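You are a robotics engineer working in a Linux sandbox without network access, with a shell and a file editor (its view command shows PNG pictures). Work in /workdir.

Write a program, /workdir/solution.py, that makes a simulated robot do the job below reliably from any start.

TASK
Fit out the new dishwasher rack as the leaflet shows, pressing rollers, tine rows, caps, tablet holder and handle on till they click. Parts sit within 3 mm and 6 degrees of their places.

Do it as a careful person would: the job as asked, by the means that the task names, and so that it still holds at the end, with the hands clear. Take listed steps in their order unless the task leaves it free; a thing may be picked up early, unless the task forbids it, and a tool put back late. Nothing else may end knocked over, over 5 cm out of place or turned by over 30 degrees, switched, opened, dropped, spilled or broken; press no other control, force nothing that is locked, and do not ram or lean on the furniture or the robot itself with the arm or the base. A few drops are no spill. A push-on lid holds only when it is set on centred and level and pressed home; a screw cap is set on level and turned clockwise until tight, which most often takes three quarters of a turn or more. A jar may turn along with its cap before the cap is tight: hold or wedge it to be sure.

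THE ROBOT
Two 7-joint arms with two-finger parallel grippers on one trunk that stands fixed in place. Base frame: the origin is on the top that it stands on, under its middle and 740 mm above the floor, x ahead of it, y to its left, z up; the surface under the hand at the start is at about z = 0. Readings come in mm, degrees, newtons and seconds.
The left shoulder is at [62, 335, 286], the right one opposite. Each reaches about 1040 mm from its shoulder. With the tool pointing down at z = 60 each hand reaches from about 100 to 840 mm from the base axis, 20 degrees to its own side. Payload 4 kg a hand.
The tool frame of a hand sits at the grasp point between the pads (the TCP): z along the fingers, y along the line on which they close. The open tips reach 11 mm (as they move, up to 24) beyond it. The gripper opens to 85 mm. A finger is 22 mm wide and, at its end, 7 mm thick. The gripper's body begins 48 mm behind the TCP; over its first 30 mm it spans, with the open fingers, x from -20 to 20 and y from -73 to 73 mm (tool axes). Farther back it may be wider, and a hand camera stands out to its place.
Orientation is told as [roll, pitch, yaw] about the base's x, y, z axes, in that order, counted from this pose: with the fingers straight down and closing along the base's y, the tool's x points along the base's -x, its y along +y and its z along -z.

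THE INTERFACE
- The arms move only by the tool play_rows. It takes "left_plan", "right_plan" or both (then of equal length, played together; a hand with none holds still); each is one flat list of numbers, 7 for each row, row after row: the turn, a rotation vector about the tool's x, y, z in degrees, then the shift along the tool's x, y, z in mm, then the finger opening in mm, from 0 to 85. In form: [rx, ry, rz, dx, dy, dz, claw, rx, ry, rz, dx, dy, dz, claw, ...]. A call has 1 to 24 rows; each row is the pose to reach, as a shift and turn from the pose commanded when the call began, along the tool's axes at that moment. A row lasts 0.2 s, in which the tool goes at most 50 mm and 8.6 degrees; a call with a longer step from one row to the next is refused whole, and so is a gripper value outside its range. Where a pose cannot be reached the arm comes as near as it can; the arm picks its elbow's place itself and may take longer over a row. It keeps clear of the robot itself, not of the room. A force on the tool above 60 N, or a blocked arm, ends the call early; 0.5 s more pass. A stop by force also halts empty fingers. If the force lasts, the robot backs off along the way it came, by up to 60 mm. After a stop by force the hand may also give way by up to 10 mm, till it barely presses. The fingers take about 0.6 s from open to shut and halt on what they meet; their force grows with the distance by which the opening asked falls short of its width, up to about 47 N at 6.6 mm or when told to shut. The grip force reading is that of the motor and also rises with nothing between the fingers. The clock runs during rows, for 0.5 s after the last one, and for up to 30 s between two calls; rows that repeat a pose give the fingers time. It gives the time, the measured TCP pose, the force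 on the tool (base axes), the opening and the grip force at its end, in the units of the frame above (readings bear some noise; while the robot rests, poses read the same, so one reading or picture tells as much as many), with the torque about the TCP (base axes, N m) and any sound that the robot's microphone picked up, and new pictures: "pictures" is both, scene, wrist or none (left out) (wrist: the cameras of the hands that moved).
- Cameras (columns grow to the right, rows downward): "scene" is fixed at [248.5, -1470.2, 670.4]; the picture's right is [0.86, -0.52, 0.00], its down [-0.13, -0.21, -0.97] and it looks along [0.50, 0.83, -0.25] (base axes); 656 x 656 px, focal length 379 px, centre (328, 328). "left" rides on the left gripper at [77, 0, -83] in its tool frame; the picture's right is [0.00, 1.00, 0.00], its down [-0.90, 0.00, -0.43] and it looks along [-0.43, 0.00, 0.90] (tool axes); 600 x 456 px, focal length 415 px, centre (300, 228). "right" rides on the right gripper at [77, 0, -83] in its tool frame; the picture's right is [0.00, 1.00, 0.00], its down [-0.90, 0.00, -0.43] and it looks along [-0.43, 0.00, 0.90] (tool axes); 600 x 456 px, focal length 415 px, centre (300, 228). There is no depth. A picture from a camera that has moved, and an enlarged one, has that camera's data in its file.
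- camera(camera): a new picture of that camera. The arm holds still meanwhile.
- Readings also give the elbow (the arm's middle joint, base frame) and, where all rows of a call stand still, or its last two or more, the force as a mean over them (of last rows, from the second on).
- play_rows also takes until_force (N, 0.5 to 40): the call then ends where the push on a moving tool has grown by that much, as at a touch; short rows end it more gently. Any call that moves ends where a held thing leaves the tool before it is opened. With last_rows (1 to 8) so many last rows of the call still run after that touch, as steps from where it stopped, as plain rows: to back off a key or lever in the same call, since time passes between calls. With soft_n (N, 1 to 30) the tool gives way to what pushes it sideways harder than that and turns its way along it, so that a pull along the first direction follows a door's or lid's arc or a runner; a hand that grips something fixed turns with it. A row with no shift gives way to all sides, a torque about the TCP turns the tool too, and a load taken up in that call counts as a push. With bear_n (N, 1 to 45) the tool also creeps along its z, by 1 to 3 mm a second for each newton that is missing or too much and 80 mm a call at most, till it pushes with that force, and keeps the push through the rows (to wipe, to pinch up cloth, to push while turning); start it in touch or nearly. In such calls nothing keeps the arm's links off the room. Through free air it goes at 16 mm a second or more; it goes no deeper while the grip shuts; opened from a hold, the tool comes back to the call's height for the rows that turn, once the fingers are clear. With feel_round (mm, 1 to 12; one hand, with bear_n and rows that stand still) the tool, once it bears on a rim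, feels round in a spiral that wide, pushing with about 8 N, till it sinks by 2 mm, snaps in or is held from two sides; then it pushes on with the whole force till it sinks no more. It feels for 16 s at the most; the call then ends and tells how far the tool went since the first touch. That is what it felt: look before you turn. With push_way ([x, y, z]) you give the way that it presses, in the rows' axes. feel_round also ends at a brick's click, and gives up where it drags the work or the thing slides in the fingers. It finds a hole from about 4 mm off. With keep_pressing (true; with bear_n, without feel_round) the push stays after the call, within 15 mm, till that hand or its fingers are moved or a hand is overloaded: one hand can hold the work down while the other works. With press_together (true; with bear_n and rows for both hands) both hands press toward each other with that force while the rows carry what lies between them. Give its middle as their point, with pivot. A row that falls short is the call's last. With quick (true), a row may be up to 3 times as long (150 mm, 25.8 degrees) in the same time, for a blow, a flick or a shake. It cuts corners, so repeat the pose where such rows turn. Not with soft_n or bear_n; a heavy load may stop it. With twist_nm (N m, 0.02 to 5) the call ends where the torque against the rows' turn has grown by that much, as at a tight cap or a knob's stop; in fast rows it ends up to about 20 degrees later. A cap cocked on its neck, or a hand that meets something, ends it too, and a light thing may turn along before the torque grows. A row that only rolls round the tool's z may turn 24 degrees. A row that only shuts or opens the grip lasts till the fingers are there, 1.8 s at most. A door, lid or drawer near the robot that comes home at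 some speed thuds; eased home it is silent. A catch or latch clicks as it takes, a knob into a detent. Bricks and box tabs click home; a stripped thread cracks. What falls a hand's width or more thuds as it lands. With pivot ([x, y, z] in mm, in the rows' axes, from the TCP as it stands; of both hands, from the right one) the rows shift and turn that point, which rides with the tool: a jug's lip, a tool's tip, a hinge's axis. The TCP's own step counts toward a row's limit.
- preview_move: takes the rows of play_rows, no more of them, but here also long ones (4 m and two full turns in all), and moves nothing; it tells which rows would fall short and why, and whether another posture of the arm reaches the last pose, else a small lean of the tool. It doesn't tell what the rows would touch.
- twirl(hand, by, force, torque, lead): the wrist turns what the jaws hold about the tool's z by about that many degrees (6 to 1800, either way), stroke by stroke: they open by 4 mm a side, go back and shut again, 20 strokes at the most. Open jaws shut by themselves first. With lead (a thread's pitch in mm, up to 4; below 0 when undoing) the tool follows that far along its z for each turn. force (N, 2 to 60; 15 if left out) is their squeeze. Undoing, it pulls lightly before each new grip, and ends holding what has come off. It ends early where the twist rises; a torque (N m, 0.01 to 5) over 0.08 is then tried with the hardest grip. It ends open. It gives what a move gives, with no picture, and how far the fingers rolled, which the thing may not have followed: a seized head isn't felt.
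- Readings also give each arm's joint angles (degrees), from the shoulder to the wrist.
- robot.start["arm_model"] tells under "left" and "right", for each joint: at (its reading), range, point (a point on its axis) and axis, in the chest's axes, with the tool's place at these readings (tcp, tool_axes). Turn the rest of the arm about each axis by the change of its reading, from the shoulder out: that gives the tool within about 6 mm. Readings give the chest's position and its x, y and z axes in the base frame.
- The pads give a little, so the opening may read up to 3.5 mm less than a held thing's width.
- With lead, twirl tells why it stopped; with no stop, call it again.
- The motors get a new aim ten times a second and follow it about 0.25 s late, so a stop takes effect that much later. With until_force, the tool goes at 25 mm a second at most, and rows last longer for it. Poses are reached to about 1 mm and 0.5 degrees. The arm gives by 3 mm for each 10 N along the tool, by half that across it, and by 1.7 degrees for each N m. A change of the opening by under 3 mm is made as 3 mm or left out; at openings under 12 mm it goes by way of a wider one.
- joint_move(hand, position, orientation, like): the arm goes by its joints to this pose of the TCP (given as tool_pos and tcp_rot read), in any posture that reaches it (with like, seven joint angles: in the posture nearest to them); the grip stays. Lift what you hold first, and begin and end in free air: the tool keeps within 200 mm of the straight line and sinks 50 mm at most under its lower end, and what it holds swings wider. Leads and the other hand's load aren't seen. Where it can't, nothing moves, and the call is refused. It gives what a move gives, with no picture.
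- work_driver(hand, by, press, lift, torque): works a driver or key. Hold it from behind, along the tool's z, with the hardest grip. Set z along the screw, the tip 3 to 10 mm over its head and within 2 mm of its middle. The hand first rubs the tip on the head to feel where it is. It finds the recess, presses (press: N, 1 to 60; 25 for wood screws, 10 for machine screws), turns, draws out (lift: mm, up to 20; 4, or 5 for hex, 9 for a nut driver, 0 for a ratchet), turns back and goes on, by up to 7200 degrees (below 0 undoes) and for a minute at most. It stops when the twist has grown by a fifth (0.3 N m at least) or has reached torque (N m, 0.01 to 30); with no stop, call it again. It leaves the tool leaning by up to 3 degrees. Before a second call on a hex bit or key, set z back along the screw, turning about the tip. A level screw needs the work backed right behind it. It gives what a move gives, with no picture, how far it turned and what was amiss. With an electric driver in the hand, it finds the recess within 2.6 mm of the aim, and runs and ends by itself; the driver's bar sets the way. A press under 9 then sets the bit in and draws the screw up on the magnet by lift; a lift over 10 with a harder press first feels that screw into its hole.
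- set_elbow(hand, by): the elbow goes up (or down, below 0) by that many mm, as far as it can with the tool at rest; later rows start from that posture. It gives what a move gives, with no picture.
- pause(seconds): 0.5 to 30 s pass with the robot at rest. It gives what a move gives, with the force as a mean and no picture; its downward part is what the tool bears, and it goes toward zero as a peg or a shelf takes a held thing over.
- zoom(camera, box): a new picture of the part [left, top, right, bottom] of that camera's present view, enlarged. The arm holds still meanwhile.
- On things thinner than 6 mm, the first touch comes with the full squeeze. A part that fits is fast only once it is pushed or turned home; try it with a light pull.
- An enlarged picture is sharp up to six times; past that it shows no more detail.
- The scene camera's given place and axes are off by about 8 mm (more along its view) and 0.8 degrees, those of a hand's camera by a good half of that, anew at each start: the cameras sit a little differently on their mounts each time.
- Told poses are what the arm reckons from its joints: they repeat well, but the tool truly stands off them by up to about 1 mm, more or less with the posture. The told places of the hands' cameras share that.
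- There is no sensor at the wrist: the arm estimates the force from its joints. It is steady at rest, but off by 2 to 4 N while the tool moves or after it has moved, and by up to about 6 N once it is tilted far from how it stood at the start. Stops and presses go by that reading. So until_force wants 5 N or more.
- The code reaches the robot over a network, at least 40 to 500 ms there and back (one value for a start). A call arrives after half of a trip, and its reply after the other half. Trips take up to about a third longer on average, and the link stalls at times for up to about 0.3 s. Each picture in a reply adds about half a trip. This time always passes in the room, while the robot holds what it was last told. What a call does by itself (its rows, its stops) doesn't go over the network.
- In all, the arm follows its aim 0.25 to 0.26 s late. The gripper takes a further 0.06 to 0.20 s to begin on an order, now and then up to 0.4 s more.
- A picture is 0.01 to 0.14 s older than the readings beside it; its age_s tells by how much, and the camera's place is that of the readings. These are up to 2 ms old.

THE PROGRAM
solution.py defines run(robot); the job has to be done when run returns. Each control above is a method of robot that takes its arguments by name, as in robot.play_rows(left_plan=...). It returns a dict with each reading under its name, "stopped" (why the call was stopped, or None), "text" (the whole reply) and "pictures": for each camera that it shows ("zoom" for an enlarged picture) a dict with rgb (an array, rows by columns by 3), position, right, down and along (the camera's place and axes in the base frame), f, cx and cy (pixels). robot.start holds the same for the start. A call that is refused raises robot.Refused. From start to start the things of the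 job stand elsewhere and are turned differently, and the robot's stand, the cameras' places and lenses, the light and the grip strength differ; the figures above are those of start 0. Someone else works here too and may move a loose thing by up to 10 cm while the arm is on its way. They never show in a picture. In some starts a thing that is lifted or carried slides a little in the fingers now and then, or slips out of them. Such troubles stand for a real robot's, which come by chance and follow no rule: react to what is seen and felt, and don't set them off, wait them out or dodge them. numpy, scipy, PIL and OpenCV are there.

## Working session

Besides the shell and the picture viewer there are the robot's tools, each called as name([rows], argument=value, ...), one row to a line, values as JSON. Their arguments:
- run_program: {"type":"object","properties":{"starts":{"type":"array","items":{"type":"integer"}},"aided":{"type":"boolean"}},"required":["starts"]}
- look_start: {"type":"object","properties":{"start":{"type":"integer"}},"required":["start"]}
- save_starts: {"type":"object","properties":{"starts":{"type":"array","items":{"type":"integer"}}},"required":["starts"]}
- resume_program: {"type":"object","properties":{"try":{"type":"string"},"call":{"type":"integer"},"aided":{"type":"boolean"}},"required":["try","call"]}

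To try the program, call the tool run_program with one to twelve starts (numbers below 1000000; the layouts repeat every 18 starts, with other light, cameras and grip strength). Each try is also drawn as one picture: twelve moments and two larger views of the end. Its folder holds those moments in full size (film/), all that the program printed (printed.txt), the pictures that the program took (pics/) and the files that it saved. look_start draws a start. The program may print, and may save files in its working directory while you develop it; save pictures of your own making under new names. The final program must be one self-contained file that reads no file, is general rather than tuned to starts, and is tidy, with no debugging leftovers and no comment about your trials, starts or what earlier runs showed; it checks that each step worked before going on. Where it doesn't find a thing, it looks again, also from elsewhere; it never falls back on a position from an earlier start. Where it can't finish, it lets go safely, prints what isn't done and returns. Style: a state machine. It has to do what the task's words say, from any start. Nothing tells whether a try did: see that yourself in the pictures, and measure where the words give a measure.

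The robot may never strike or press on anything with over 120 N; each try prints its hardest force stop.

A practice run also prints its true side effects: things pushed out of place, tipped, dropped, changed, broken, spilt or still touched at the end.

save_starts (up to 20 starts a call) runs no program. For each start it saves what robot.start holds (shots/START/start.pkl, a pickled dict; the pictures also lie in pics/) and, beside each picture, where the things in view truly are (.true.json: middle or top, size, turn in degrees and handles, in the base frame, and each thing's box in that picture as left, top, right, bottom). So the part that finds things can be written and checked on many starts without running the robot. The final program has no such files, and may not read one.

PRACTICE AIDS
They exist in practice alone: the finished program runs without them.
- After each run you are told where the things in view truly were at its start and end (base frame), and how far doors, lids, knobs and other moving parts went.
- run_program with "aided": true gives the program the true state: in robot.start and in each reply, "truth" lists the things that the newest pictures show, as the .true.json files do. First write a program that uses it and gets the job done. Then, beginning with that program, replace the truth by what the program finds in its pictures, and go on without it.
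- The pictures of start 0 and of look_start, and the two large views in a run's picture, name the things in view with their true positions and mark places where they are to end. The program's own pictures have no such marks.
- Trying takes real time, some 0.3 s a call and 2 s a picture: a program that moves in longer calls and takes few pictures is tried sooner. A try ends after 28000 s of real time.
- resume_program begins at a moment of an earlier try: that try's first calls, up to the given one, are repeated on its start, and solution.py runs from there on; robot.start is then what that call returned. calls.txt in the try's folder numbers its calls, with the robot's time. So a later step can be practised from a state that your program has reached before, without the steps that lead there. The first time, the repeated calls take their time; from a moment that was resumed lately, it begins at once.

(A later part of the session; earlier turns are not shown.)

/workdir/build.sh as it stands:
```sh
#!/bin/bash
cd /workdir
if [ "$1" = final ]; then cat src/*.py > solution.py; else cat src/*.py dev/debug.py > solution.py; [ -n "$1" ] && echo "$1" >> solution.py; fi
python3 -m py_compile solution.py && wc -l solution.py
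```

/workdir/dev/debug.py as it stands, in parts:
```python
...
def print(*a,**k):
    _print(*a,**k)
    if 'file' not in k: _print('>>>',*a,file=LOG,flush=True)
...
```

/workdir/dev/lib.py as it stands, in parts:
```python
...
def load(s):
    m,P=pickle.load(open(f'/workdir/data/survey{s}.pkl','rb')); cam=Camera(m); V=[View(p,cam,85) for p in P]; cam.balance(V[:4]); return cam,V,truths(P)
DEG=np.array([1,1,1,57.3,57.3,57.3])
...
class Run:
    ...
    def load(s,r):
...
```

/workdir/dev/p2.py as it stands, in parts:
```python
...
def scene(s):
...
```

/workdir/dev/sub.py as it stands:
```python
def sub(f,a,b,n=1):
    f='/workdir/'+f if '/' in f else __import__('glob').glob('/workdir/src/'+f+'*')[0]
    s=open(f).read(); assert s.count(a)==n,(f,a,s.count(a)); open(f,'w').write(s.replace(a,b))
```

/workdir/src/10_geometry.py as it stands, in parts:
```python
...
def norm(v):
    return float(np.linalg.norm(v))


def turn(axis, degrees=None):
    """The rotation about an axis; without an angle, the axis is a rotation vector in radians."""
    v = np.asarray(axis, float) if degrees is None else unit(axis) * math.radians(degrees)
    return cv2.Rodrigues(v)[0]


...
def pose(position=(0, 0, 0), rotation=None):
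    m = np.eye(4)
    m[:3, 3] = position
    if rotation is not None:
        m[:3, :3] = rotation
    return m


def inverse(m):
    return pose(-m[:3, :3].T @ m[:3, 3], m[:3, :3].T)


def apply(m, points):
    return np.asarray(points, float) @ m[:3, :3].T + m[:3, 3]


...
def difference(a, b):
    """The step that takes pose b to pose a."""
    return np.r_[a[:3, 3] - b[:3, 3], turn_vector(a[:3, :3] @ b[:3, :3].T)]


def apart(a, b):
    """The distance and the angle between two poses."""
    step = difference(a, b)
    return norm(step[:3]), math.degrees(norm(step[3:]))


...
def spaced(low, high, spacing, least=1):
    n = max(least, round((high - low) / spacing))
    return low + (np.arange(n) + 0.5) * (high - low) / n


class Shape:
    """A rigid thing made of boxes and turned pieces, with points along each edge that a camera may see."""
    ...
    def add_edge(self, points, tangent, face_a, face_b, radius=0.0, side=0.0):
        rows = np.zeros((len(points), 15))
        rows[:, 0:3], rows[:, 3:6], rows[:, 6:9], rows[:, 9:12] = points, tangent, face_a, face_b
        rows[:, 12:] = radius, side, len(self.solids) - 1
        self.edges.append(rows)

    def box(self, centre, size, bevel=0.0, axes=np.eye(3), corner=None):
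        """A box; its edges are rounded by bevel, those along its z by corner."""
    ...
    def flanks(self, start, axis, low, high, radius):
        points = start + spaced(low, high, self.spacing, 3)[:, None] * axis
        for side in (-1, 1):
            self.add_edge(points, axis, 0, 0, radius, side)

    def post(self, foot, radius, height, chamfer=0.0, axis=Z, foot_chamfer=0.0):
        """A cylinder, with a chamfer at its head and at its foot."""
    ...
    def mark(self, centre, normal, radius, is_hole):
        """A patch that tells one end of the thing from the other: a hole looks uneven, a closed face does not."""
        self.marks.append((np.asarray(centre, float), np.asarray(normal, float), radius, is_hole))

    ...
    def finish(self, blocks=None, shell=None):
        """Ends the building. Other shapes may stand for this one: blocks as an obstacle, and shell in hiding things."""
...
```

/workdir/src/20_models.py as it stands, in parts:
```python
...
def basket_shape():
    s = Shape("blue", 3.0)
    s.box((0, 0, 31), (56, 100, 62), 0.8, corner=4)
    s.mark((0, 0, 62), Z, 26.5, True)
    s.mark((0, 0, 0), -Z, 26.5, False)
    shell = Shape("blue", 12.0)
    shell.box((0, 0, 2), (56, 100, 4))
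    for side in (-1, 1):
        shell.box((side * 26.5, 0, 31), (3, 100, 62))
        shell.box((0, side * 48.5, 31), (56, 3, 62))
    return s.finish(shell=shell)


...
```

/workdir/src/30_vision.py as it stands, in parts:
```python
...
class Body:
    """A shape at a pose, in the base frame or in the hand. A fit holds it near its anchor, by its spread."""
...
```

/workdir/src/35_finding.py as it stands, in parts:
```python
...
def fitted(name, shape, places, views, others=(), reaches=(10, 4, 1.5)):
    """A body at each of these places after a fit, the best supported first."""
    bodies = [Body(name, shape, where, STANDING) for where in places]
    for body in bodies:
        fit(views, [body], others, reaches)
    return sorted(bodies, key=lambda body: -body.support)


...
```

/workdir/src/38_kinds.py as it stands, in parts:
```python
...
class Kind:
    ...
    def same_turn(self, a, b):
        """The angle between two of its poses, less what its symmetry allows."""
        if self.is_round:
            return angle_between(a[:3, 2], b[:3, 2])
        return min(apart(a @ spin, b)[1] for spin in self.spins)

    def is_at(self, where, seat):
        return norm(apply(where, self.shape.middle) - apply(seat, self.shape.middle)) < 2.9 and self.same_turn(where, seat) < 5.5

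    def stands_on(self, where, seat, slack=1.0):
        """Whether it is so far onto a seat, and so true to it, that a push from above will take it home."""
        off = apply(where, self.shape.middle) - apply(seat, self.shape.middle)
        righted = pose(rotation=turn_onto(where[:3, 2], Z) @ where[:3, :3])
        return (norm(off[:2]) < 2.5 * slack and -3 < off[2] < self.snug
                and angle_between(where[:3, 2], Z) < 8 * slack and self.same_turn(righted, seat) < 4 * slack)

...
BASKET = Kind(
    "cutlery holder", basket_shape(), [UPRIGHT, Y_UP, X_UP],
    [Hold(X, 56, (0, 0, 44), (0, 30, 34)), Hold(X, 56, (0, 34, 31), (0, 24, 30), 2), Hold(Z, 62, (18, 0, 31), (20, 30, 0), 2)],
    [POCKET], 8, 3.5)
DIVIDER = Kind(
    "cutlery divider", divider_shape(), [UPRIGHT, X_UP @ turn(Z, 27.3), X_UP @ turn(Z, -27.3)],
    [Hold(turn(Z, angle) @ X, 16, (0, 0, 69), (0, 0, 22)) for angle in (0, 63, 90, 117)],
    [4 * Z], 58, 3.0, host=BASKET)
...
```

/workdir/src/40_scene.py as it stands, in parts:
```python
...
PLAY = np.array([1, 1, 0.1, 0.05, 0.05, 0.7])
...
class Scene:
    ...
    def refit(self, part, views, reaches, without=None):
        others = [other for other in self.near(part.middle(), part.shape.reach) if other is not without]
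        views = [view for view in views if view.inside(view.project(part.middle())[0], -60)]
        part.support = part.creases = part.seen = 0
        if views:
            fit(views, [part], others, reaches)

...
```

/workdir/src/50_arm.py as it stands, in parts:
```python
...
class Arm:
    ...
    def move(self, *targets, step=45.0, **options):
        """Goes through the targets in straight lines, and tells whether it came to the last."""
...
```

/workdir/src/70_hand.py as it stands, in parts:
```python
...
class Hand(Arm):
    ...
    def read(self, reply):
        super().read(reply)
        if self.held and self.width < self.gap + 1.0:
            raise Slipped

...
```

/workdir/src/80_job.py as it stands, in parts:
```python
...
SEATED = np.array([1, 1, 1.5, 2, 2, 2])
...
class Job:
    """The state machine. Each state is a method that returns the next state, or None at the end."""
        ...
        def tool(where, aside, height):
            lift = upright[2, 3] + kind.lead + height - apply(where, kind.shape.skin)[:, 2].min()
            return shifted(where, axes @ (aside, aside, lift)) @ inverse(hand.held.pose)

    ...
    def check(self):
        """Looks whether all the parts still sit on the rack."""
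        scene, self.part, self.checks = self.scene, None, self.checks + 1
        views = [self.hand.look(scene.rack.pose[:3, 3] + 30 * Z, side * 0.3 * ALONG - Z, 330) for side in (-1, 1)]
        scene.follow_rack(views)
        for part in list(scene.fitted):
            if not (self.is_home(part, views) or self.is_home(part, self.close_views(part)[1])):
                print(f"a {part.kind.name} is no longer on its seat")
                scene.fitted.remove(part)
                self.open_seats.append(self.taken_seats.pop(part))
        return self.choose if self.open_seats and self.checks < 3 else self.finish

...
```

View /tmp/s.png

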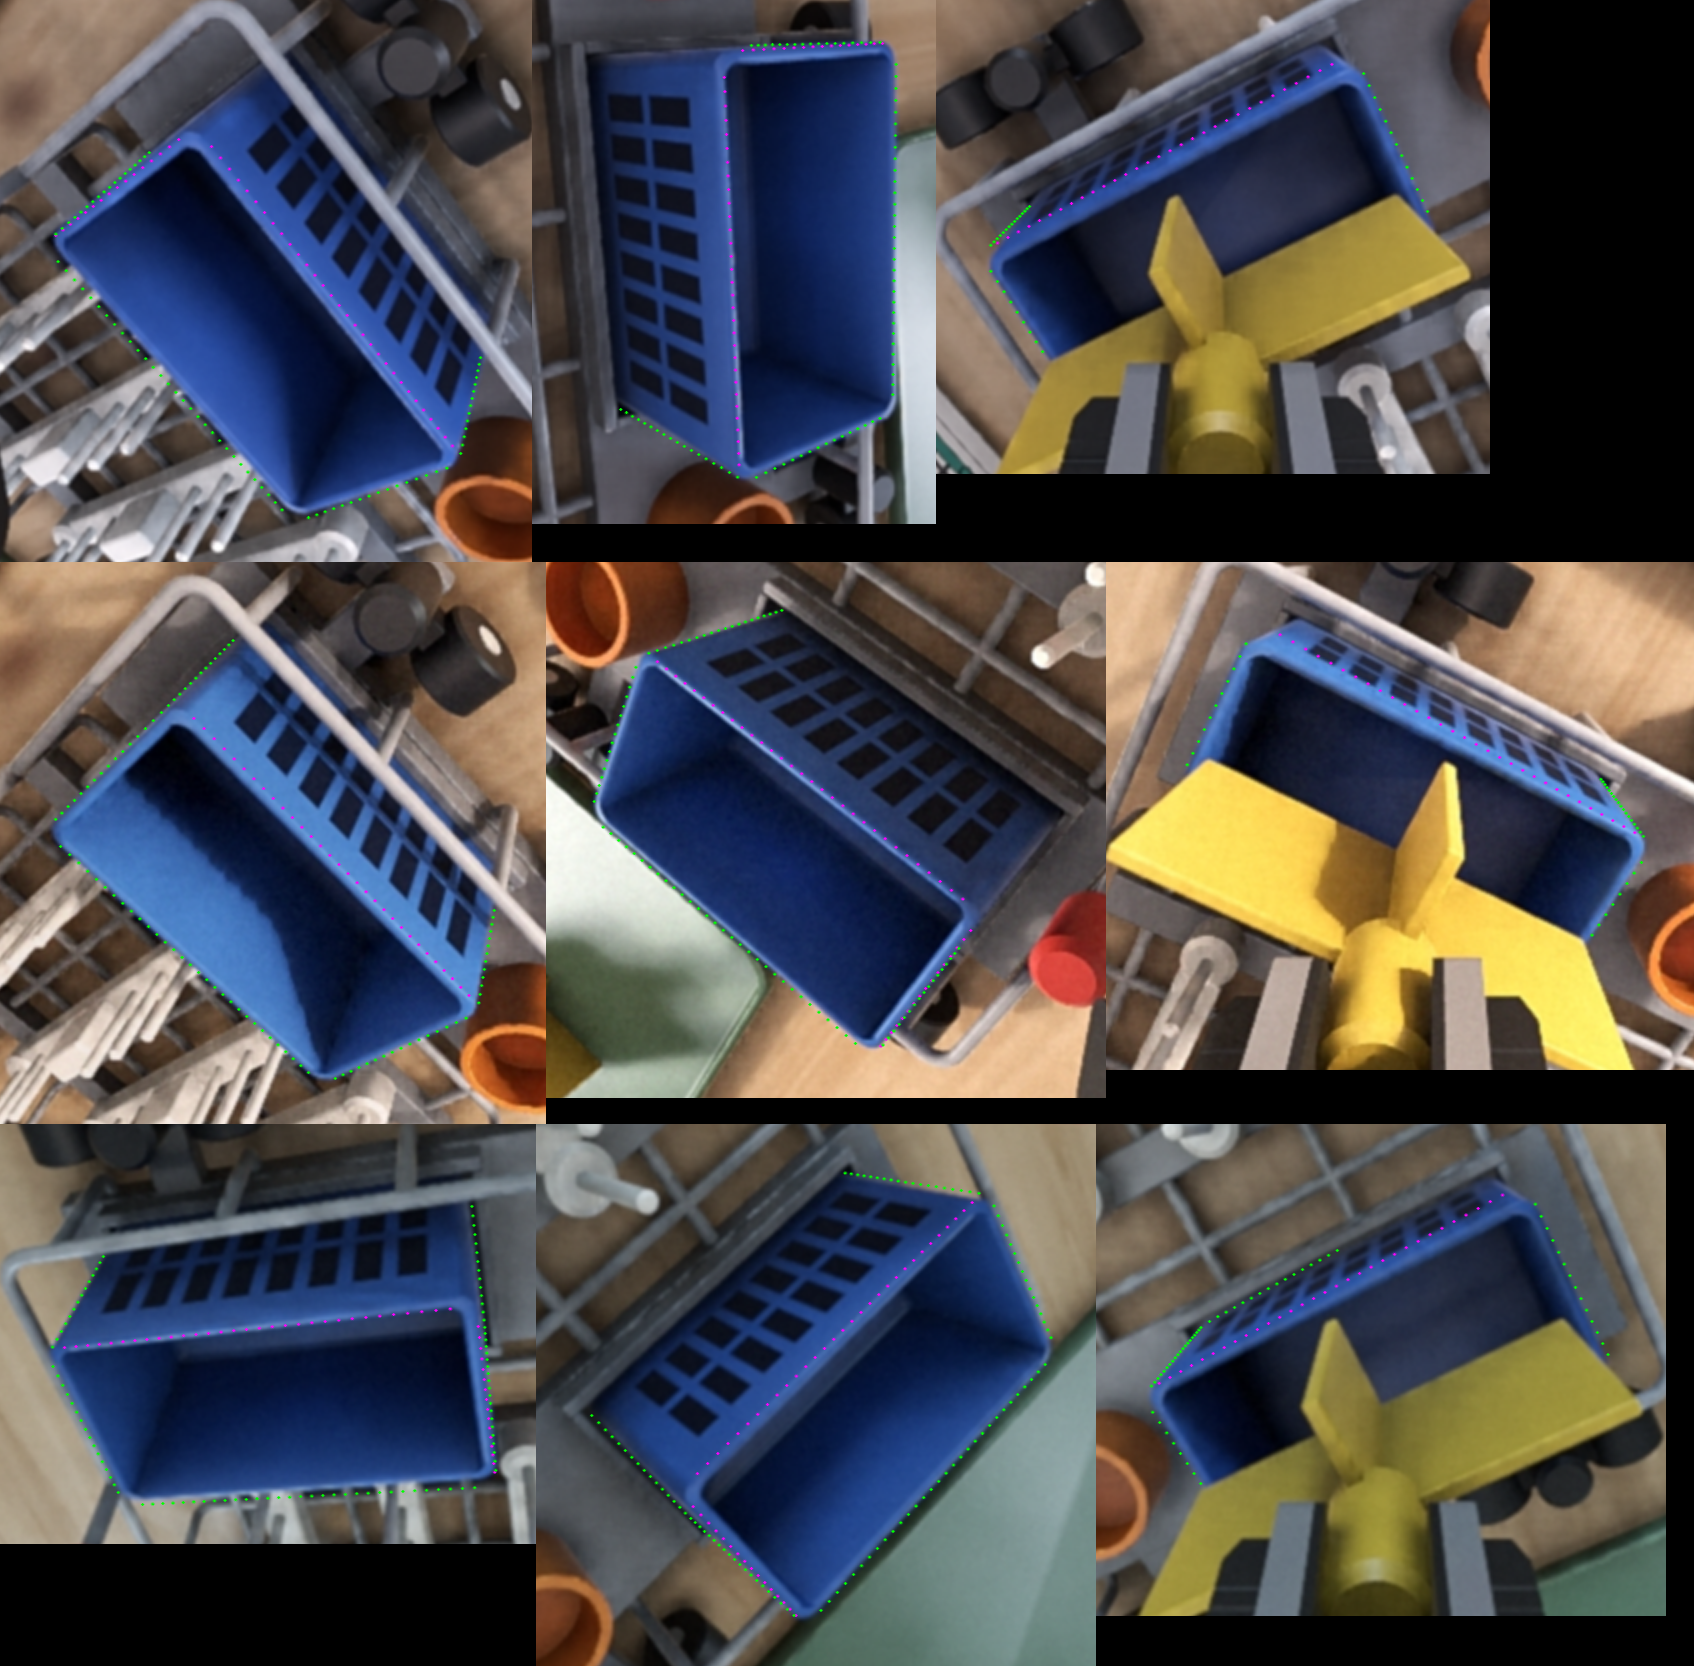

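```bash
cd /workdir && cat > dev/d3.py <<'EOF'
exec(open('/workdir/dev/lib.py').read())
np.set_printoptions(precision=1,suppress=True,linewidth=200)
def shape(bevel,wall):
    s = Shape("blue", 3.0)
    s.box((0, 0, 31), (56, 100, 62), bevel, corner=4)
    if wall:
        for side in (-1,1):
            s.add_edge((side*(28-wall),0,62)+spaced(-44,44,3)[:,None]*Y,Y,Z,Z)
            s.add_edge((0,side*(50-wall),62)+spaced(-22,22,3)[:,None]*X,X,Z,Z)
    s.mark((0, 0, 62), Z, 26.5, True)
    s.mark((0, 0, 0), -Z, 26.5, False)
    return s.finish()
data=[]
for name in sys.argv[1:]:
    run=Run(name)
    recs=[r for r in run.R if r['views'] and r['part'] and (r['part'][0]=='cutlery divider' and r['state']=='align' or r['part'][0]=='cutlery holder' and r['state']=='verify')]
    data.append([run.load(r) for r in recs[-2:]])
for bevel,wall in ((.8,0),(.8,3),(1.3,3),(1.3,2.5),(1.3,3.5),(1.3,2.0)):
    sh=shape(bevel,wall); print('bevel',bevel,'wall',wall)
    for (V,S,part,_),(V2,S2,_,held) in data:
        seat=S.rack.pose@BASKET.seats[0]; seat=min((seat@sp for sp in BASKET.spins),key=lambda p:apart(p,part.pose)[1])
        b=Body(BASKET,sh,seat,SEATED); S.refit(b,V,(3,1.2,.6))
        rel=inverse(S.rack.pose)@b.pose; rs=inverse(S.rack.pose)@seat
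        d=difference(rel,rs)*DEG
        S2.fitted=[x for x in S2.fitted if x.kind is not BASKET]
        if len(V2[0].foreground)<2: V2[0].foreground.append(held)
        c=Body(BASKET,sh,S2.rack.pose@rs,PLAY); S2.refit(c,V2,(2,.6))
        print('  ',d,'s%.2f c%.2f'%(b.support,b.creases),' align',(difference(inverse(S2.rack.pose)@c.pose,rs)*DEG)[[0,1,5]],'s%.2f c%.2f'%(c.support,c.creases))
EOF
python3 dev/d3.py 034_start61 034_start36 034_start52 034_start45 034_start39 034_start60
```

```text
bevel 0.8 wall 0
   [-2.   1.1  0.6  0.6  2.9 -0.3] s0.79 c0.70  align [0.5 0.5 0.4] s0.93 c0.45
   [ 1.4  0.9  0.2 -0.3  0.2  0.2] s0.90 c0.87  align [-1.   0.4  1.6] s0.91 c0.58
   [ 0.3  0.2  1.1 -0.7 -0.6 -0.6] s0.80 c0.65  align [1.2 0.9 0.2] s0.93 c0.90
   [-0.6  1.8  0.8  1.2  1.1  0.1] s0.88 c0.70  align [ 0.2  1.2 -0.6] s0.89 c0.64
   [ 1.   0.7 -0.3 -0.3 -0.3 -0.2] s0.89 c0.57  align [-0.1  0.6 -0. ] s0.90 c0.91
   [ 0.3  0.2 -0.2  0.2  0.4 -0.6] s0.89 c0.71  align [-0.1  0.1 -0.7] s0.92 c0.78
bevel 0.8 wall 3
   [ 0.7  0.8 -0.6  0.2  0.3 -0.2] s0.84 c0.65  align [0.5 0.6 0.4] s0.93 c0.76
   [ 1.7  0.5 -0.1 -0.4 -0.1  0.4] s0.89 c0.80  align [-1.   0.4  1.6] s0.87 c0.54
   [ 0.2  0.9 -0.1 -0.   0.1  0.2] s0.80 c0.82  align [1.1 1.  0.2] s0.93 c0.89
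   [ 0.3  0.7 -0.4 -0.1 -0.2  0.6] s0.91 c0.85  align [-0.1  1.   0.3] s0.88 c0.80
   [ 0.9  0.7 -0.5 -0.1 -0.2 -0.1] s0.90 c0.81  align [0.1 0.6 0.1] s0.90 c0.87
   [ 0.3  0.1 -0.4  0.1  0.4 -0.6] s0.89 c0.72  align [ 0.3  0.1 -0.5] s0.92 c0.74
bevel 1.3 wall 3
   [ 0.9  0.7 -0.5  0.1  0.  -0.1] s0.84 c0.72  align [0.5 0.6 0.3] s0.93 c0.93
   [ 1.9  0.4 -0.3 -0.4 -0.6  0.4] s0.84 c0.89  align [ 1.   0.9 -0.2] s0.91 c0.82
   [ 0.2  0.8 -0.1 -0.1  0.4  0.1] s0.81 c0.89  align [0.5 1.1 0.9] s0.75 c0.79
   [ 0.5  0.6 -0.4 -0.1 -0.4  0.6] s0.90 c0.94  align [-0.2  1.   0.3] s0.88 c0.87
   [ 0.9  0.6 -0.4 -0.2 -0.1 -0. ] s0.87 c0.93  align [0.5 0.6 0.4] s0.90 c0.93
   [ 0.1  0.  -0.5  0.   0.6 -0.5] s0.88 c0.70  align [ 0.5  0.1 -0.3] s0.92 c0.79
bevel 1.3 wall 2.5
   [ 0.3  0.9 -0.1  0.5  0.3 -0.4] s0.88 c0.59  align [0.1 0.6 0.1] s0.93 c0.92
   [ 1.1  0.9 -0.1  0.3  0.   0. ] s0.87 c0.78  align [0.6 0.8 0.1] s0.91 c0.86
   [ 2.   0.6 -0.3 -0.7 -0.5 -0.7] s0.90 c0.68  align [ 1.4  0.9 -0.1] s0.65 c0.93
   [ 0.6  0.8 -0.5  0.3 -0.5  0.7] s0.87 c0.94  align [-0.7  1.   0.4] s0.91 c0.91
   [ 0.9  0.7 -0.4  0.1 -0.1  0. ] s0.86 c0.82  align [0.1 0.7 0.2] s0.90 c0.93
   [ 0.5  0.  -0.3  0.3  0.3 -0.6] s0.88 c0.76  align [ 0.1 -0.  -0.5] s0.92 c0.83
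bevel 1.3 wall 3.5
   [ 0.6  0.7 -0.7 -0.1  0.2 -0. ] s0.84 c0.71  align [0.9 0.4 0.5] s0.93 c0.71
   [ 3.   0.9  0.5 -0.3 -2.3  0.1] s0.88 c0.75  align [ 1.4  0.8 -0.4] s0.88 c0.64
   [ 0.8  0.8  0.5  0.2 -0.8  0. ] s0.84 c0.74  align [0.1 1.1 0.8] s0.71 c0.63
   [ 1.1  0.7  0.1 -0.3 -1.6  0.8] s0.95 c0.78  align [0.4 1.  0.5] s0.75 c0.63
   [ 1.5  0.7  0.1 -0.3 -1.3  0.1] s0.87 c0.76  align [0.9 0.4 0.5] s0.90 c0.75
   [-0.7  0.2  0.1 -0.1  2.  -0.5] s0.89 c0.53  align [0.9 0.1 0.1] s0.92 c0.72
bevel 1.3 wall 2.0
   [ 0.5  1.   0.   0.5 -0.1 -0.5] s0.86 c0.49  align [-0.4  0.7 -0.1] s0.93 c0.77
   [ 1.   1.  -0.6  0.6 -0.5  0. ] s0.86 c0.72  align [0.1 0.7 0.3] s0.91 c0.75
   [ 1.9  0.7 -0.3 -0.7 -0.1 -0.5] s0.89 c0.53  align [ 1.8  0.7 -0.1] s0.77 c0.72
   [ 1.5  0.5 -0.9 -0.1 -1.7  1. ] s0.84 c0.72  align [-1.1  0.9  0.3] s0.93 c0.83
   [ 0.7  0.8 -1.3  0.8  1.   0.2] s0.74 c0.76  align [-0.4  0.7 -0.2] s0.89 c0.77
   [ 0.5  0.2  0.2  0.   0.3 -0.4] s0.89 c0.59  align [-0.4  0.  -0.8] s0.83 c0.86
```

```bash
cd /workdir && cat > /tmp/e.py <<'EOF'
exec(open('dev/sub.py').read())
sub('20','''    s.box((0, 0, 31), (56, 100, 62), 0.8, corner=4)
''','''    s.box((0, 0, 31), (56, 100, 62), 1.3, corner=4)
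''')
sub('20','''    for side in (-1, 1):
        shell.box((side * 26.5''','''    for side in (-1, 1):
        s.add_edge((side * 25, 0, 62) + spaced(-44, 44, 3)[:, None] * Y, Y, Z, Z)
        s.add_edge((0, side * 47, 62) + spaced(-22, 22, 3)[:, None] * X, X, Z, Z)
        shell.box((side * 26.5''')
sub('38','''        return norm(apply(where, self.shape.middle) - apply(seat, self.shape.middle)) < 2.9 and self.same_turn(where, seat) < 5.5
''','''        off = apply(where, self.shape.middle) - apply(seat, self.shape.middle)
        return norm(off) < 2.9 and self.same_turn(where, seat) < (5.5 if self.crown else 4.0)
''')
sub('80','''                scene.fitted.remove(part)
''','''                scene.fitted.remove(part)
                scene.loose.append(part)
''')
EOF
python3 /tmp/e.py; cat >> dev/debug.py <<'EOF'
TWIST=0
_release=Job.release; TW=[]
def release(self):
    if TWIST and self.kind is DIVIDER and len(TW)<2:
        TW.append(1); h=self.hand; p=(h.tool@h.held.pose)[:3,3]
        h.move(pose(p,turn(Z,TWIST*(-1)**len(TW)))@pose(-p)@h.tool,step=5.0)
        nxt=_release(self); return nxt if len(TW)==1 else self.count
    return _release(self)
Job.release=release
EOF
./build.sh "ONLY=[BASKET,DIVIDER,HANDLE];TWIST=12"; cat src/60_planning.py src/50_arm.py
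```

```text
2340 solution.py


# ---------------------------------------------------------------- planning a part's way

MOST_TILT, MOST_SLANT, ROOMY = 70.0, 40.0, 6.0
ENTRY, HOVER = 25.0, 60.0
DETOUR, DEAD_END, WORST = 5.0, 15.0, 60.0


class Terrain:
    """The heights of the things round a spot, each widened by a margin.

    What lies under a thing counts as taken, so a pose that has room can be reached from straight above.
    """

    def __init__(self, bodies, centre, radius, cell, margin=0.0):
        self.corner, self.cell = np.array([centre[0] - radius, centre[1] - radius, 0], np.float32), cell
        heights = np.zeros((round(2 * radius / cell),) * 2, np.float32)
        hulls = np.vstack([apply(body.pose, body.shape.blocks) for body in bodies])
        for hull in hulls[np.argsort(hulls[..., 2].max(1))]:
            corners = np.round((hull - self.corner)[:, 1::-1] / cell * 16).astype(np.int32)
            cv2.fillConvexPoly(heights, cv2.convexHull(corners), float(hull[:, 2].max()), cv2.LINE_8, 4)
        self.heights = cv2.dilate(heights, disc(margin / cell))

    def look_up(self, grid, points):
        index = ((points - self.corner) / self.cell + 0.5).astype(np.int32)
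        return grid[tuple(np.clip(index[..., k], 0, n - 1) for k, n in enumerate(grid.shape))]

    def above(self, points):
        return points[..., 2] - self.look_up(self.heights, points)

    def beside(self, level):
        """For each cell, the distance to the nearest thing that rises above a level and above the trays' floors."""
        free = (self.heights <= max(level, TRAY_FLOOR + 1)).astype(np.uint8)
        return cv2.distanceTransform(free, cv2.DIST_L2, cv2.DIST_MASK_PRECISE) * self.cell

    def distances(self):
        squares, layers = [], []
        for level in np.arange(0, min(self.heights.max(), 150) + ROOMY + 2, self.cell):
            squares = [np.minimum(self.beside(level), ROOMY) ** 2, *squares[:int(ROOMY / self.cell)]]
            layers.append(np.sqrt(np.min([s + (k * self.cell) ** 2 for k, s in enumerate(squares)], 0)).astype(np.float16))
        return np.stack(layers, -1)

    def room(self, points):
        return self.look_up(self.distances, points)


def bench_terrain(bodies, margin):
    return Terrain(bodies, BENCH_AXES @ (650, 0, 0), 750, 4.0, margin)


def way_out(tool):
    """The direction in which the open fingers leave a part: upward, along the pads."""
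    return unit(Z - tool[2, 1] * tool[:3, 1])


class Site:
    """The surroundings of a spot, and the room that the hand has there."""

    def __init__(self, bodies, spot):
        self.bodies, self.fine, self.coarse = bodies, Terrain(bodies, spot, 140, 1.0), bench_terrain(bodies, 10)

    def tip_height(self, tools, gap):
        return self.fine.above(placed(tools, finger_corners(gap, 4))).min(1)

    def finger_room(self, tools, gap, count=None):
        points, slack = finger_points(gap)
        return (self.fine.room(placed(tools, points[:count])) - slack[:count]).min(1)

    def tightness(self, tools, shut, gap):
        """The cost of what the arm and the hand lack in room at these poses; infinite where they don't fit."""
        tests = [
            (lambda t: np.minimum(self.tip_height(t, shut), self.tip_height(t, gap)), 1.0, 2.5, 1.0),
            (lambda t: self.finger_room(t, gap, 150), 0.9, 0.9, 0.0),
            (lambda t: np.minimum(postures(t, self.bodies)[1], postures(pose(HOVER * Z) @ t)[1]), 3.0, 20.0, 0.08),
            (lambda t: self.coarse.above(placed(t, PALM_POINTS)).min(1), 4.0, 14.0, 0.12),
            (lambda t: self.finger_room(t, gap), 0.9, 4.5, 0.8)]
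        cost, left = np.zeros(len(tools)), np.arange(len(tools))
        for measure, least, ample, weight in tests:
            if len(left):
                found = np.concatenate([measure(tools[left[k:k + 500]]) for k in range(0, len(left), 500)])
                cost[left] += np.where(found < least, np.inf, weight * np.maximum(ample - found, 0))
                left = left[found >= least]
        return cost

    def opening(self, where, grip, hold, shape):
        """The opening that leaves the fingers most play on their way in and out, or None if none is free."""
        tool = where @ grip
        offsets = [k * way_out(tool) for k in (0, 3, 6, 10, 15, 20, ENTRY)]
        tools = np.array([shifted(tool, by) for by in offsets + [offsets[-1] + k * Z for k in (10, 20, 30)]])
        options = []
        for gap in {min(hold.gap + extra, int(OPEN)) for extra in range(0, 13, 2)}:
            own = shape.room(placed(inverse(where) @ tools, finger_points(gap)[0]), ROOMY).min()
            if self.tip_height(tool[None], gap)[0] > 0.9:
                options.append((min(own + 0.6, self.finger_room(tools, gap).min()), -gap))
        room, gap = max(options, default=(0, 0))
        return -gap if room > 0.45 else None


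class Station:
    """The poses at a site in any of which a part may be taken up or set down, and what a grip costs there.

    On a seat the tool should stand more upright, and fingers without play would pull the part off again as they leave.
    """

    def __init__(self, site, poses, extra=0.0, is_seat=False):
        self.site, self.poses, self.is_seat = site, np.array(poses), is_seat
        self.extra = (np.zeros(len(poses)) + extra).astype(np.float32)

    def leanings(self, grips):
        """For each pose and grip, the cost of the tool's tilt and of the slant of the line on which it closes."""
        up = self.poses[:, 2, :3].astype(np.float32)
        tilt = np.degrees(np.arccos(np.clip(-up @ grips[:, :3, 2].T.astype(np.float32), -1, 1)))
        slant = np.degrees(np.arcsin(np.clip(np.abs(up @ grips[:, :3, 1].T.astype(np.float32)), 0, 1)))
        cost = (1.5 if self.is_seat else 0.8) * (tilt / 45) ** 2 + 0.12 * slant + self.extra[:, None]
        cost += 0.4 * (np.maximum(tilt - 61, 0) + np.maximum(slant - 26, 0))
        return np.where((tilt < MOST_TILT) & (slant < MOST_SLANT), cost, np.inf)

    def costs(self, grips, hold, budget):
        """For each grip of a hold, its least cost here within its budget, and the number of the pose that has it."""
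        cost = self.leanings(grips) + (2 * DEAD_END if self.is_seat and not hold.has_play else 0)
        cost[cost > budget] = np.inf
        i, j = np.nonzero(np.isfinite(cost))
        cost[i, j] += self.site.tightness(self.poses[i] @ grips[j], hold.shut, hold.gap)
        return cost.min(0), cost.argmin(0)


class Plan:
    """How a part gets from where it is to its next place: the grip, and the pose and the opening at both ends."""

    def __init__(self, cost, hold, grip, start, end, gaps):
        self.cost, self.hold, self.grip, self.start, self.end = cost, hold, grip, start, end
        (self.start_gap, self.end_gap), self.is_seating = gaps, False


def best_plan(kind, start, end, worst, shunned=()):
    """The cheapest plan from one station to another, or None; grips near those that are shunned cost more."""
    grips, own, holds = kind.grips
    own = own + sum(3.5 * (np.abs(grips - grip)[:, :3] < [0.25, 0.25, 0.25, 5]).all((1, 2)) for grip in shunned)
    least = np.zeros((2, len(grips)))
    for k in range(0, len(grips), 2000):
        least[:, k:k + 2000] = [station.leanings(grips[k:k + 2000]).min(0) for station in (start, end)]
    bound = own + least.sum(0)
    order, best = np.argsort(bound), None
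    for k in range(0, np.isfinite(bound).sum(), 120):
        batch = order[k:k + 120][bound[order[k:k + 120]] < worst - 0.3]
        options = []
        for number in set(holds[batch]):
            chosen = batch[holds[batch] == number]
            taking, first = start.costs(grips[chosen], kind.holds[number], worst - own[chosen] - least[1, chosen])
            setting, last = end.costs(grips[chosen], kind.holds[number], worst - own[chosen] - taking)
            options += zip(own[chosen] + taking + setting, chosen, first, last)
        for cost, index, first, last in sorted(options)[:8]:
            if cost < worst:
                hold, grip, poses = kind.holds[holds[index]], grips[index], (start.poses[first], end.poses[last])
                gaps = [station.site.opening(where, grip, hold, kind.shape) for station, where in zip((start, end), poses)]
                if all(gaps):
                    best, worst = Plan(cost, hold, grip, *poses, gaps), cost
    return best


def free_spots(scene, part, most):
    """Spots with room round them where a part can be set down, within easy reach and far from each other."""
    terrain = bench_terrain(scene.bodies([part]), 0)
    cells = np.argwhere(np.ones_like(terrain.heights, bool)[::3, ::3]) * 3
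    spots = terrain.corner + np.column_stack([cells * terrain.cell, terrain.heights[tuple(cells.T)]])
    on_map = (spots @ BENCH_AXES)[:, :2]
    edge = np.minimum(on_map - BENCH_LOW, BENCH_HIGH - 210 - on_map).min(1)
    low, high, tall = (terrain.look_up(terrain.beside(level), spots) - part.shape.reach for level in (0, TRAY_RIM + 1, 100))
    span = np.linalg.norm(spots[:, :2] - SHOULDER[:2], axis=1)
    score = (np.minimum(low, 25) + 0.5 * np.minimum(high, 90) + 0.3 * np.minimum(tall, 220) + 0.5 * np.minimum(edge, 130)
             - 0.2 * np.maximum(np.abs(span - 490) - 60, 0) - 0.02 * np.linalg.norm(spots - part.middle(), axis=1)
             + 15 * (spots[:, 2] > 0))
    score[(low < 20 - 0.6 * part.shape.reach) | (edge < part.shape.reach + 40)] = -np.inf
    chosen = []
    while len(chosen) < most and np.isfinite(score.max()):
        chosen.append(spots[score.argmax()])
        score[np.linalg.norm(spots - chosen[-1], axis=1) < 110] = -np.inf
    return chosen


def resting_station(site, kind, rest, spot, yaws, extras=0.0):
    """A station with a part at rest on a spot at any of the yaws, each of which may cost something extra."""
    spins = kind.spins if abs(rest[2, 2]) < 0.9 else [np.eye(4)]
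    poses = np.array([kind.resting(rest, yaw, spot) for yaw in yaws])
    extras = np.where(site.fine.room(placed(poses, kind.shape.skin)).min(1) < ROOMY, np.inf, extras)
    return Station(site, [where @ spin for where in poses for spin in spins], extra=np.repeat(extras, len(spins)))


def plan_rest(kind, start, home, site, spot, number, worst, shunned):
    """A plan to set a part down in one of its rests, turned so that it can be taken on from there."""
    rest, yaws = kind.rests[number], range(0, 360, 30 if number else 15)
    plan = best_plan(kind, start, resting_station(site, kind, rest, spot, yaws), worst, shunned)
    if not plan or number == 0:
        return plan
    onward = [home, resting_station(site, kind, kind.rests[number - 1], spot, range(0, 360, 30), DETOUR)]
    extras = []
    for yaw in yaws:
        stop = resting_station(site, kind, rest, spot, [yaw])
        plans = [best_plan(kind, stop, station, DEAD_END) for station in onward]
        extras.append(min([p.cost for p in plans if p], default=DEAD_END + 0.02 * norm(spot - SHOULDER)))
    return best_plan(kind, start, resting_station(site, kind, rest, spot, yaws, extras), worst, shunned)


def plan_onward(scene, part, hold, grip, seat=None):
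    """A plan for a part that is held already: to its seat if one is given and can be reached, else to a free spot."""
    kind, bodies = part.kind, scene.bodies()
    stations = [] if seat is None else [Station(Site(bodies, seat[:3, 3]), seat @ kind.spins, is_seat=True)]
    for spot in free_spots(scene, part, 3):
        site = Site(bodies, spot)
        stations += [resting_station(site, kind, rest, spot, range(0, 360, 15), DETOUR * (number + 2))
                     for number, rest in enumerate(kind.rests)]
    options = [(*station.costs(grip[None], hold, np.inf), station) for station in stations]
    (cost,), (index,), station = min(options, key=lambda option: option[0][0], default=([np.inf], [0], None))
    if not np.isfinite(cost):
        return None
    gap = station.site.opening(station.poses[index], grip, hold, kind.shape) or hold.gap
    plan = Plan(cost, hold, grip, None, station.poses[index], (gap, gap))
    plan.is_seating = station.is_seat
    return plan


def plan_move(scene, part, seat, shunned=(), ignored=()):
    """The next move of a part: to its seat if that is easy, else to a free spot from where it will be easier."""
    kind, bodies = part.kind, scene.bodies([part, *ignored])
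    start = Station(Site(bodies, part.middle()), part.pose @ kind.spins)
    home = Station(Site(bodies, seat[:3, 3]), seat @ kind.spins, is_seat=True)
    best = best_plan(kind, start, home, WORST, shunned)
    if best:
        best.is_seating = True
    sites = [(spot, Site(bodies, spot)) for spot in free_spots(scene, part, 3)]
    for number in range(kind.nearest_rest(part.pose)[0] + 1):
        for spot, site in sites:
            budget = (best.cost if best else WORST) - DETOUR
            plan = budget > 2 and plan_rest(kind, start, home, site, spot, number, budget, shunned)
            if plan:
                best, plan.cost = plan, plan.cost + DETOUR
    return best


def plan_touch(scene, part, spot, gap, most_tilt, joints):
    """The tool's pose at which the fingertips rest on a spot on top of a part, and whether the hand has room there."""
    tools = []
    for yaw, tilt in itertools.product(range(0, 360, 15), range(-most_tilt, most_tilt + 1, 8)):
        axes = turn(Z, yaw) @ turn(Y, tilt) @ POINTING_DOWN
        tools.append(pose(spot - axes @ (-np.sign(tilt) * (PAD_WIDTH / 2 - 2), 0, finger_tip(gap)), axes))
    tools = np.array(tools)
    cost = Site([*scene.bodies([part]), part], spot).tightness(pose(6 * Z) @ tools, gap, gap)
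    best = (np.minimum(cost, 99) + 40 * (1 + tools[:, 2, 2]) + 0.005 * np.abs(postures(tools)[0] - joints).max(1)).argmin()
    return tools[best], np.isfinite(cost[best])


def plan_drag(scene, part):
    """The spot on top of a part by which it can be dragged, and the shift that takes it to where it has more room."""
    skin, middle = part.skin(), part.middle()
    terrain = Terrain(scene.bodies([part]), middle, 140, 1.0)
    free = np.minimum(terrain.beside(skin[:, 2].min() + 2), 30)

    def gain(shift):
        rooms = [terrain.look_up(free, skin + share * shift) for share in (0.25, 0.5, 0.75, 1)]
        return rooms[-1].mean() - 100 * sum((room < 1).mean() for room in rooms) - 0.1 * norm(middle + shift - SHOULDER)

    shifts = [turn(Z, yaw) @ X * length for yaw in range(0, 360, 15) for length in (15, 35)]
    return skin[(skin[:, 2] - 0.7 * np.linalg.norm((skin - middle)[:, :2], axis=1)).argmax()], max(shifts, key=gain)


# ---------------------------------------------------------------- the arm

SHOULDER = np.array([60.0, 330.0, 285.7])
UPPER_ARM, FOREARM, HAND, REACH = 420.8, 314.4, 309.5, 726.0
LINK_RADIUS, BULGE = 49.0, 28.0
POINTING_DOWN = np.diag([-1.0, 1.0, -1.0])
FLANGE = np.diag([-1.0, -1.0, 1.0])
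CLICK, TOUCH = "snap", 7.0


def tool_at(joints):
    """The left tool's pose at these joint angles."""
    upper = turn(Z, -joints[0]) @ turn(Y, joints[1])
    fore = upper @ turn(Z, joints[2]) @ turn(Y, joints[3])
    hand = fore @ turn(Z, joints[4]) @ turn(Y, joints[5]) @ turn(Z, joints[6])
    return pose(SHOULDER + UPPER_ARM * upper[:, 2] + FOREARM * fore[:, 2] + HAND * hand[:, 2], hand @ FLANGE)


def wrist_at(tools):
    """Where the wrist is at the tool's poses, from the shoulder."""
    return tools[..., :3, 3] - HAND * tools[..., :3, 2] - SHOULDER


def within_reach(tool):
    """The pose, drawn level toward the shoulder as far as the arm needs that."""
    wrist = wrist_at(tool)
    most = math.sqrt(max(REACH ** 2 - wrist[2] ** 2, 0))
    return shifted(tool, wrist * [1, 1, 0] * min(most / max(norm(wrist[:2]), 1) - 1, 0))


def postures(tools, bodies=()):
    """For each of the tool's poses: the joint angles with the elbow up, and the arm's ease.

    That is how far the joints are from any limit, and the links from the wall and from a leaflet among the bodies.
    """
    wrist = wrist_at(tools)
    span, azimuth = np.linalg.norm(wrist, axis=1), np.arctan2(wrist[:, 1], wrist[:, 0])
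    elbow = np.arccos(np.clip((span ** 2 - UPPER_ARM ** 2 - FOREARM ** 2) / (2 * UPPER_ARM * FOREARM), -1, 1))
    lean = (np.arctan2(np.hypot(wrist[:, 0], wrist[:, 1]), wrist[:, 2])
            - np.arctan2(FOREARM * np.sin(elbow), UPPER_ARM + FOREARM * np.cos(elbow)))
    fore = Rotation.from_euler("ZY", np.column_stack([azimuth, lean + elbow])).as_matrix()
    hand = fore.transpose(0, 2, 1) @ tools[:, :3, :3] @ FLANGE
    sign = np.where(hand[:, 0, 2] < -0.1 * np.abs(hand[:, 1, 2]), -1, 1)
    joints = np.degrees(np.column_stack([
        -azimuth, lean, 0 * lean, elbow, np.arctan2(sign * hand[:, 1, 2], sign * hand[:, 0, 2]),
        sign * np.arccos(np.clip(hand[:, 2, 2], -1, 1)), np.arctan2(sign * hand[:, 2, 1], -sign * hand[:, 2, 0])]))
    ease = [REACH + 3 - span, (span - 262) / 2, 111 - np.abs(joints[:, 5]), 162 - np.abs(joints[:, 6]), 100 - np.abs(joints[:, 0])]
    middle = wrist - FOREARM * fore[:, :, 2]
    axis = [share * middle for share in np.geomspace(0.15, 1, 10)]
    axis += [point + BULGE * fore[:, :, 1] for point in axis]
    axis += [middle + share * (wrist - middle) + side * BULGE * fore[:, :, 1] for share in np.linspace(0, 1, 6) for side in (-1, 1)]
    ease += [BACK_WALL - LINK_RADIUS - (SHOULDER + point) @ ACROSS for point in axis[-12:]]
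    for leaflet in (body for body in bodies if body.shape is LEAFLET):
        ease += [leaflet.distance(SHOULDER + point) - LINK_RADIUS for point in axis]
    return joints, np.min(ease, axis=0)


def steps_between(start, end, step):
    distance, angle = apart(end, start)
    n = max(1, math.ceil(max(distance / step, angle / min(8.0, step / 3))))
    return [nudged(start, difference(end, start) * (k + 1) / n) for k in range(n)]


class Arm:
    """An arm's readings and moves. Each move is reckoned from where the tool is measured to be."""

    def __init__(self, robot, side):
        self.robot, self.side, self.gap, self.heard = robot, side, OPEN, ""
        self.read(robot.start)
        self.idle = self.force

    def read(self, reply):
        angles = Rotation.from_euler("xyz", reply[self.side + "_tcp_rot"], degrees=True)
        self.tool = pose(reply[self.side + "_tool_pos"], angles.as_matrix() @ POINTING_DOWN)
        self.force = np.array(reply[self.side + "_wrist_force"], float)
        self.joints = np.array(reply[self.side + "_joint angles"], float)
        self.width, self.squeeze = reply[self.side + "_finger_gap"], reply[self.side + "_grip_force"]
        self.stopped = reply.get("stopped")
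        self.heard += str(reply.get("heard") or "")

    def play(self, poses, **options):
        back, rows = inverse(self.tool), []
        for step in (back @ p for p in poses):
            rows += [*np.degrees(turn_vector(step[:3, :3])), *step[:3, 3], self.gap]
        self.read(self.robot.play_rows(**{self.side + "_plan": [float(v) for v in rows]}, **options))

    def move(self, *targets, step=45.0, **options):
        """Goes through the targets in straight lines, and tells whether it came to the last."""
        while True:
            rows = [(k, p) for k, target in enumerate(targets)
                    for p in steps_between(targets[k - 1] if k else self.tool, target, step)]
            rows.append(rows[-1])
            self.play([p for _, p in rows[:24]], **options)
            distance, angle = apart(self.tool, rows[:24][-1][1])
            if self.stopped or distance > 8 or angle > 3:
                return False
            if len(rows) <= 25:
                return True
            targets = targets[rows[24][0]:]

    def swing(self, target, joints):
        """Goes to a pose by a joint move, in the posture nearest to these angles, and tells whether it came there."""
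        angles = Rotation.from_matrix(target[:3, :3] @ POINTING_DOWN).as_euler("xyz", degrees=True)
        try:
            self.read(self.robot.joint_move(
                hand=self.side, position=target[:3, 3].tolist(), orientation=angles.tolist(), like=joints.tolist()))
        except self.robot.Refused:
            return self.move(target)
        return not self.stopped

    def settle(self, target):
        """Takes out what a move has left of the way to the target; so short a move tends to overshoot."""
        for _ in range(2):
            if max(apart(self.tool, target)) > 0.4:
                self.move(nudged(self.tool, 0.55 * difference(target, self.tool)), step=10.0)

    def shift(self, by, **options):
        return self.move(shifted(self.tool, by), **options)

    def grip(self, gap):
        self.gap = float(np.clip(gap, 0, OPEN))
        self.play([self.tool])

    def feel(self):
        """Bears down lightly and feels round till what the hand holds sinks in."""
        self.play([self.tool] * 2, bear_n=12.0, feel_round=4.0, push_way=(-self.tool[2, :3]).tolist())

    def touch(self, depth, step=1.5):
        """Goes straight down by this much at most, till the hand or its load touches."""
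        self.idle = self.force
        self.shift(-depth * Z, step=step, until_force=TOUCH)

    def press(self, most, lowest):
        """After a touch, presses harder step by step and yields sideways, till a click or a limit; then lets up."""
        give = 0.15 * (Z + self.tool[2, 2] * self.tool[:3, 2])
        for _ in range(14):
            load = self.force - self.idle
            if CLICK not in self.heard and load[2] < most and self.tool[2, 3] > lowest:
                self.shift(0.1 * load * [1, 1, 0] - np.clip(most + 1 - load[2], 3, 9) * give)
        for _ in range(2):
            load = self.force - self.idle
            if load[2] > 6:
                self.shift(0.1 * load * [1, 1, 0] + 1.2 * (load[2] - 2) * give)
```

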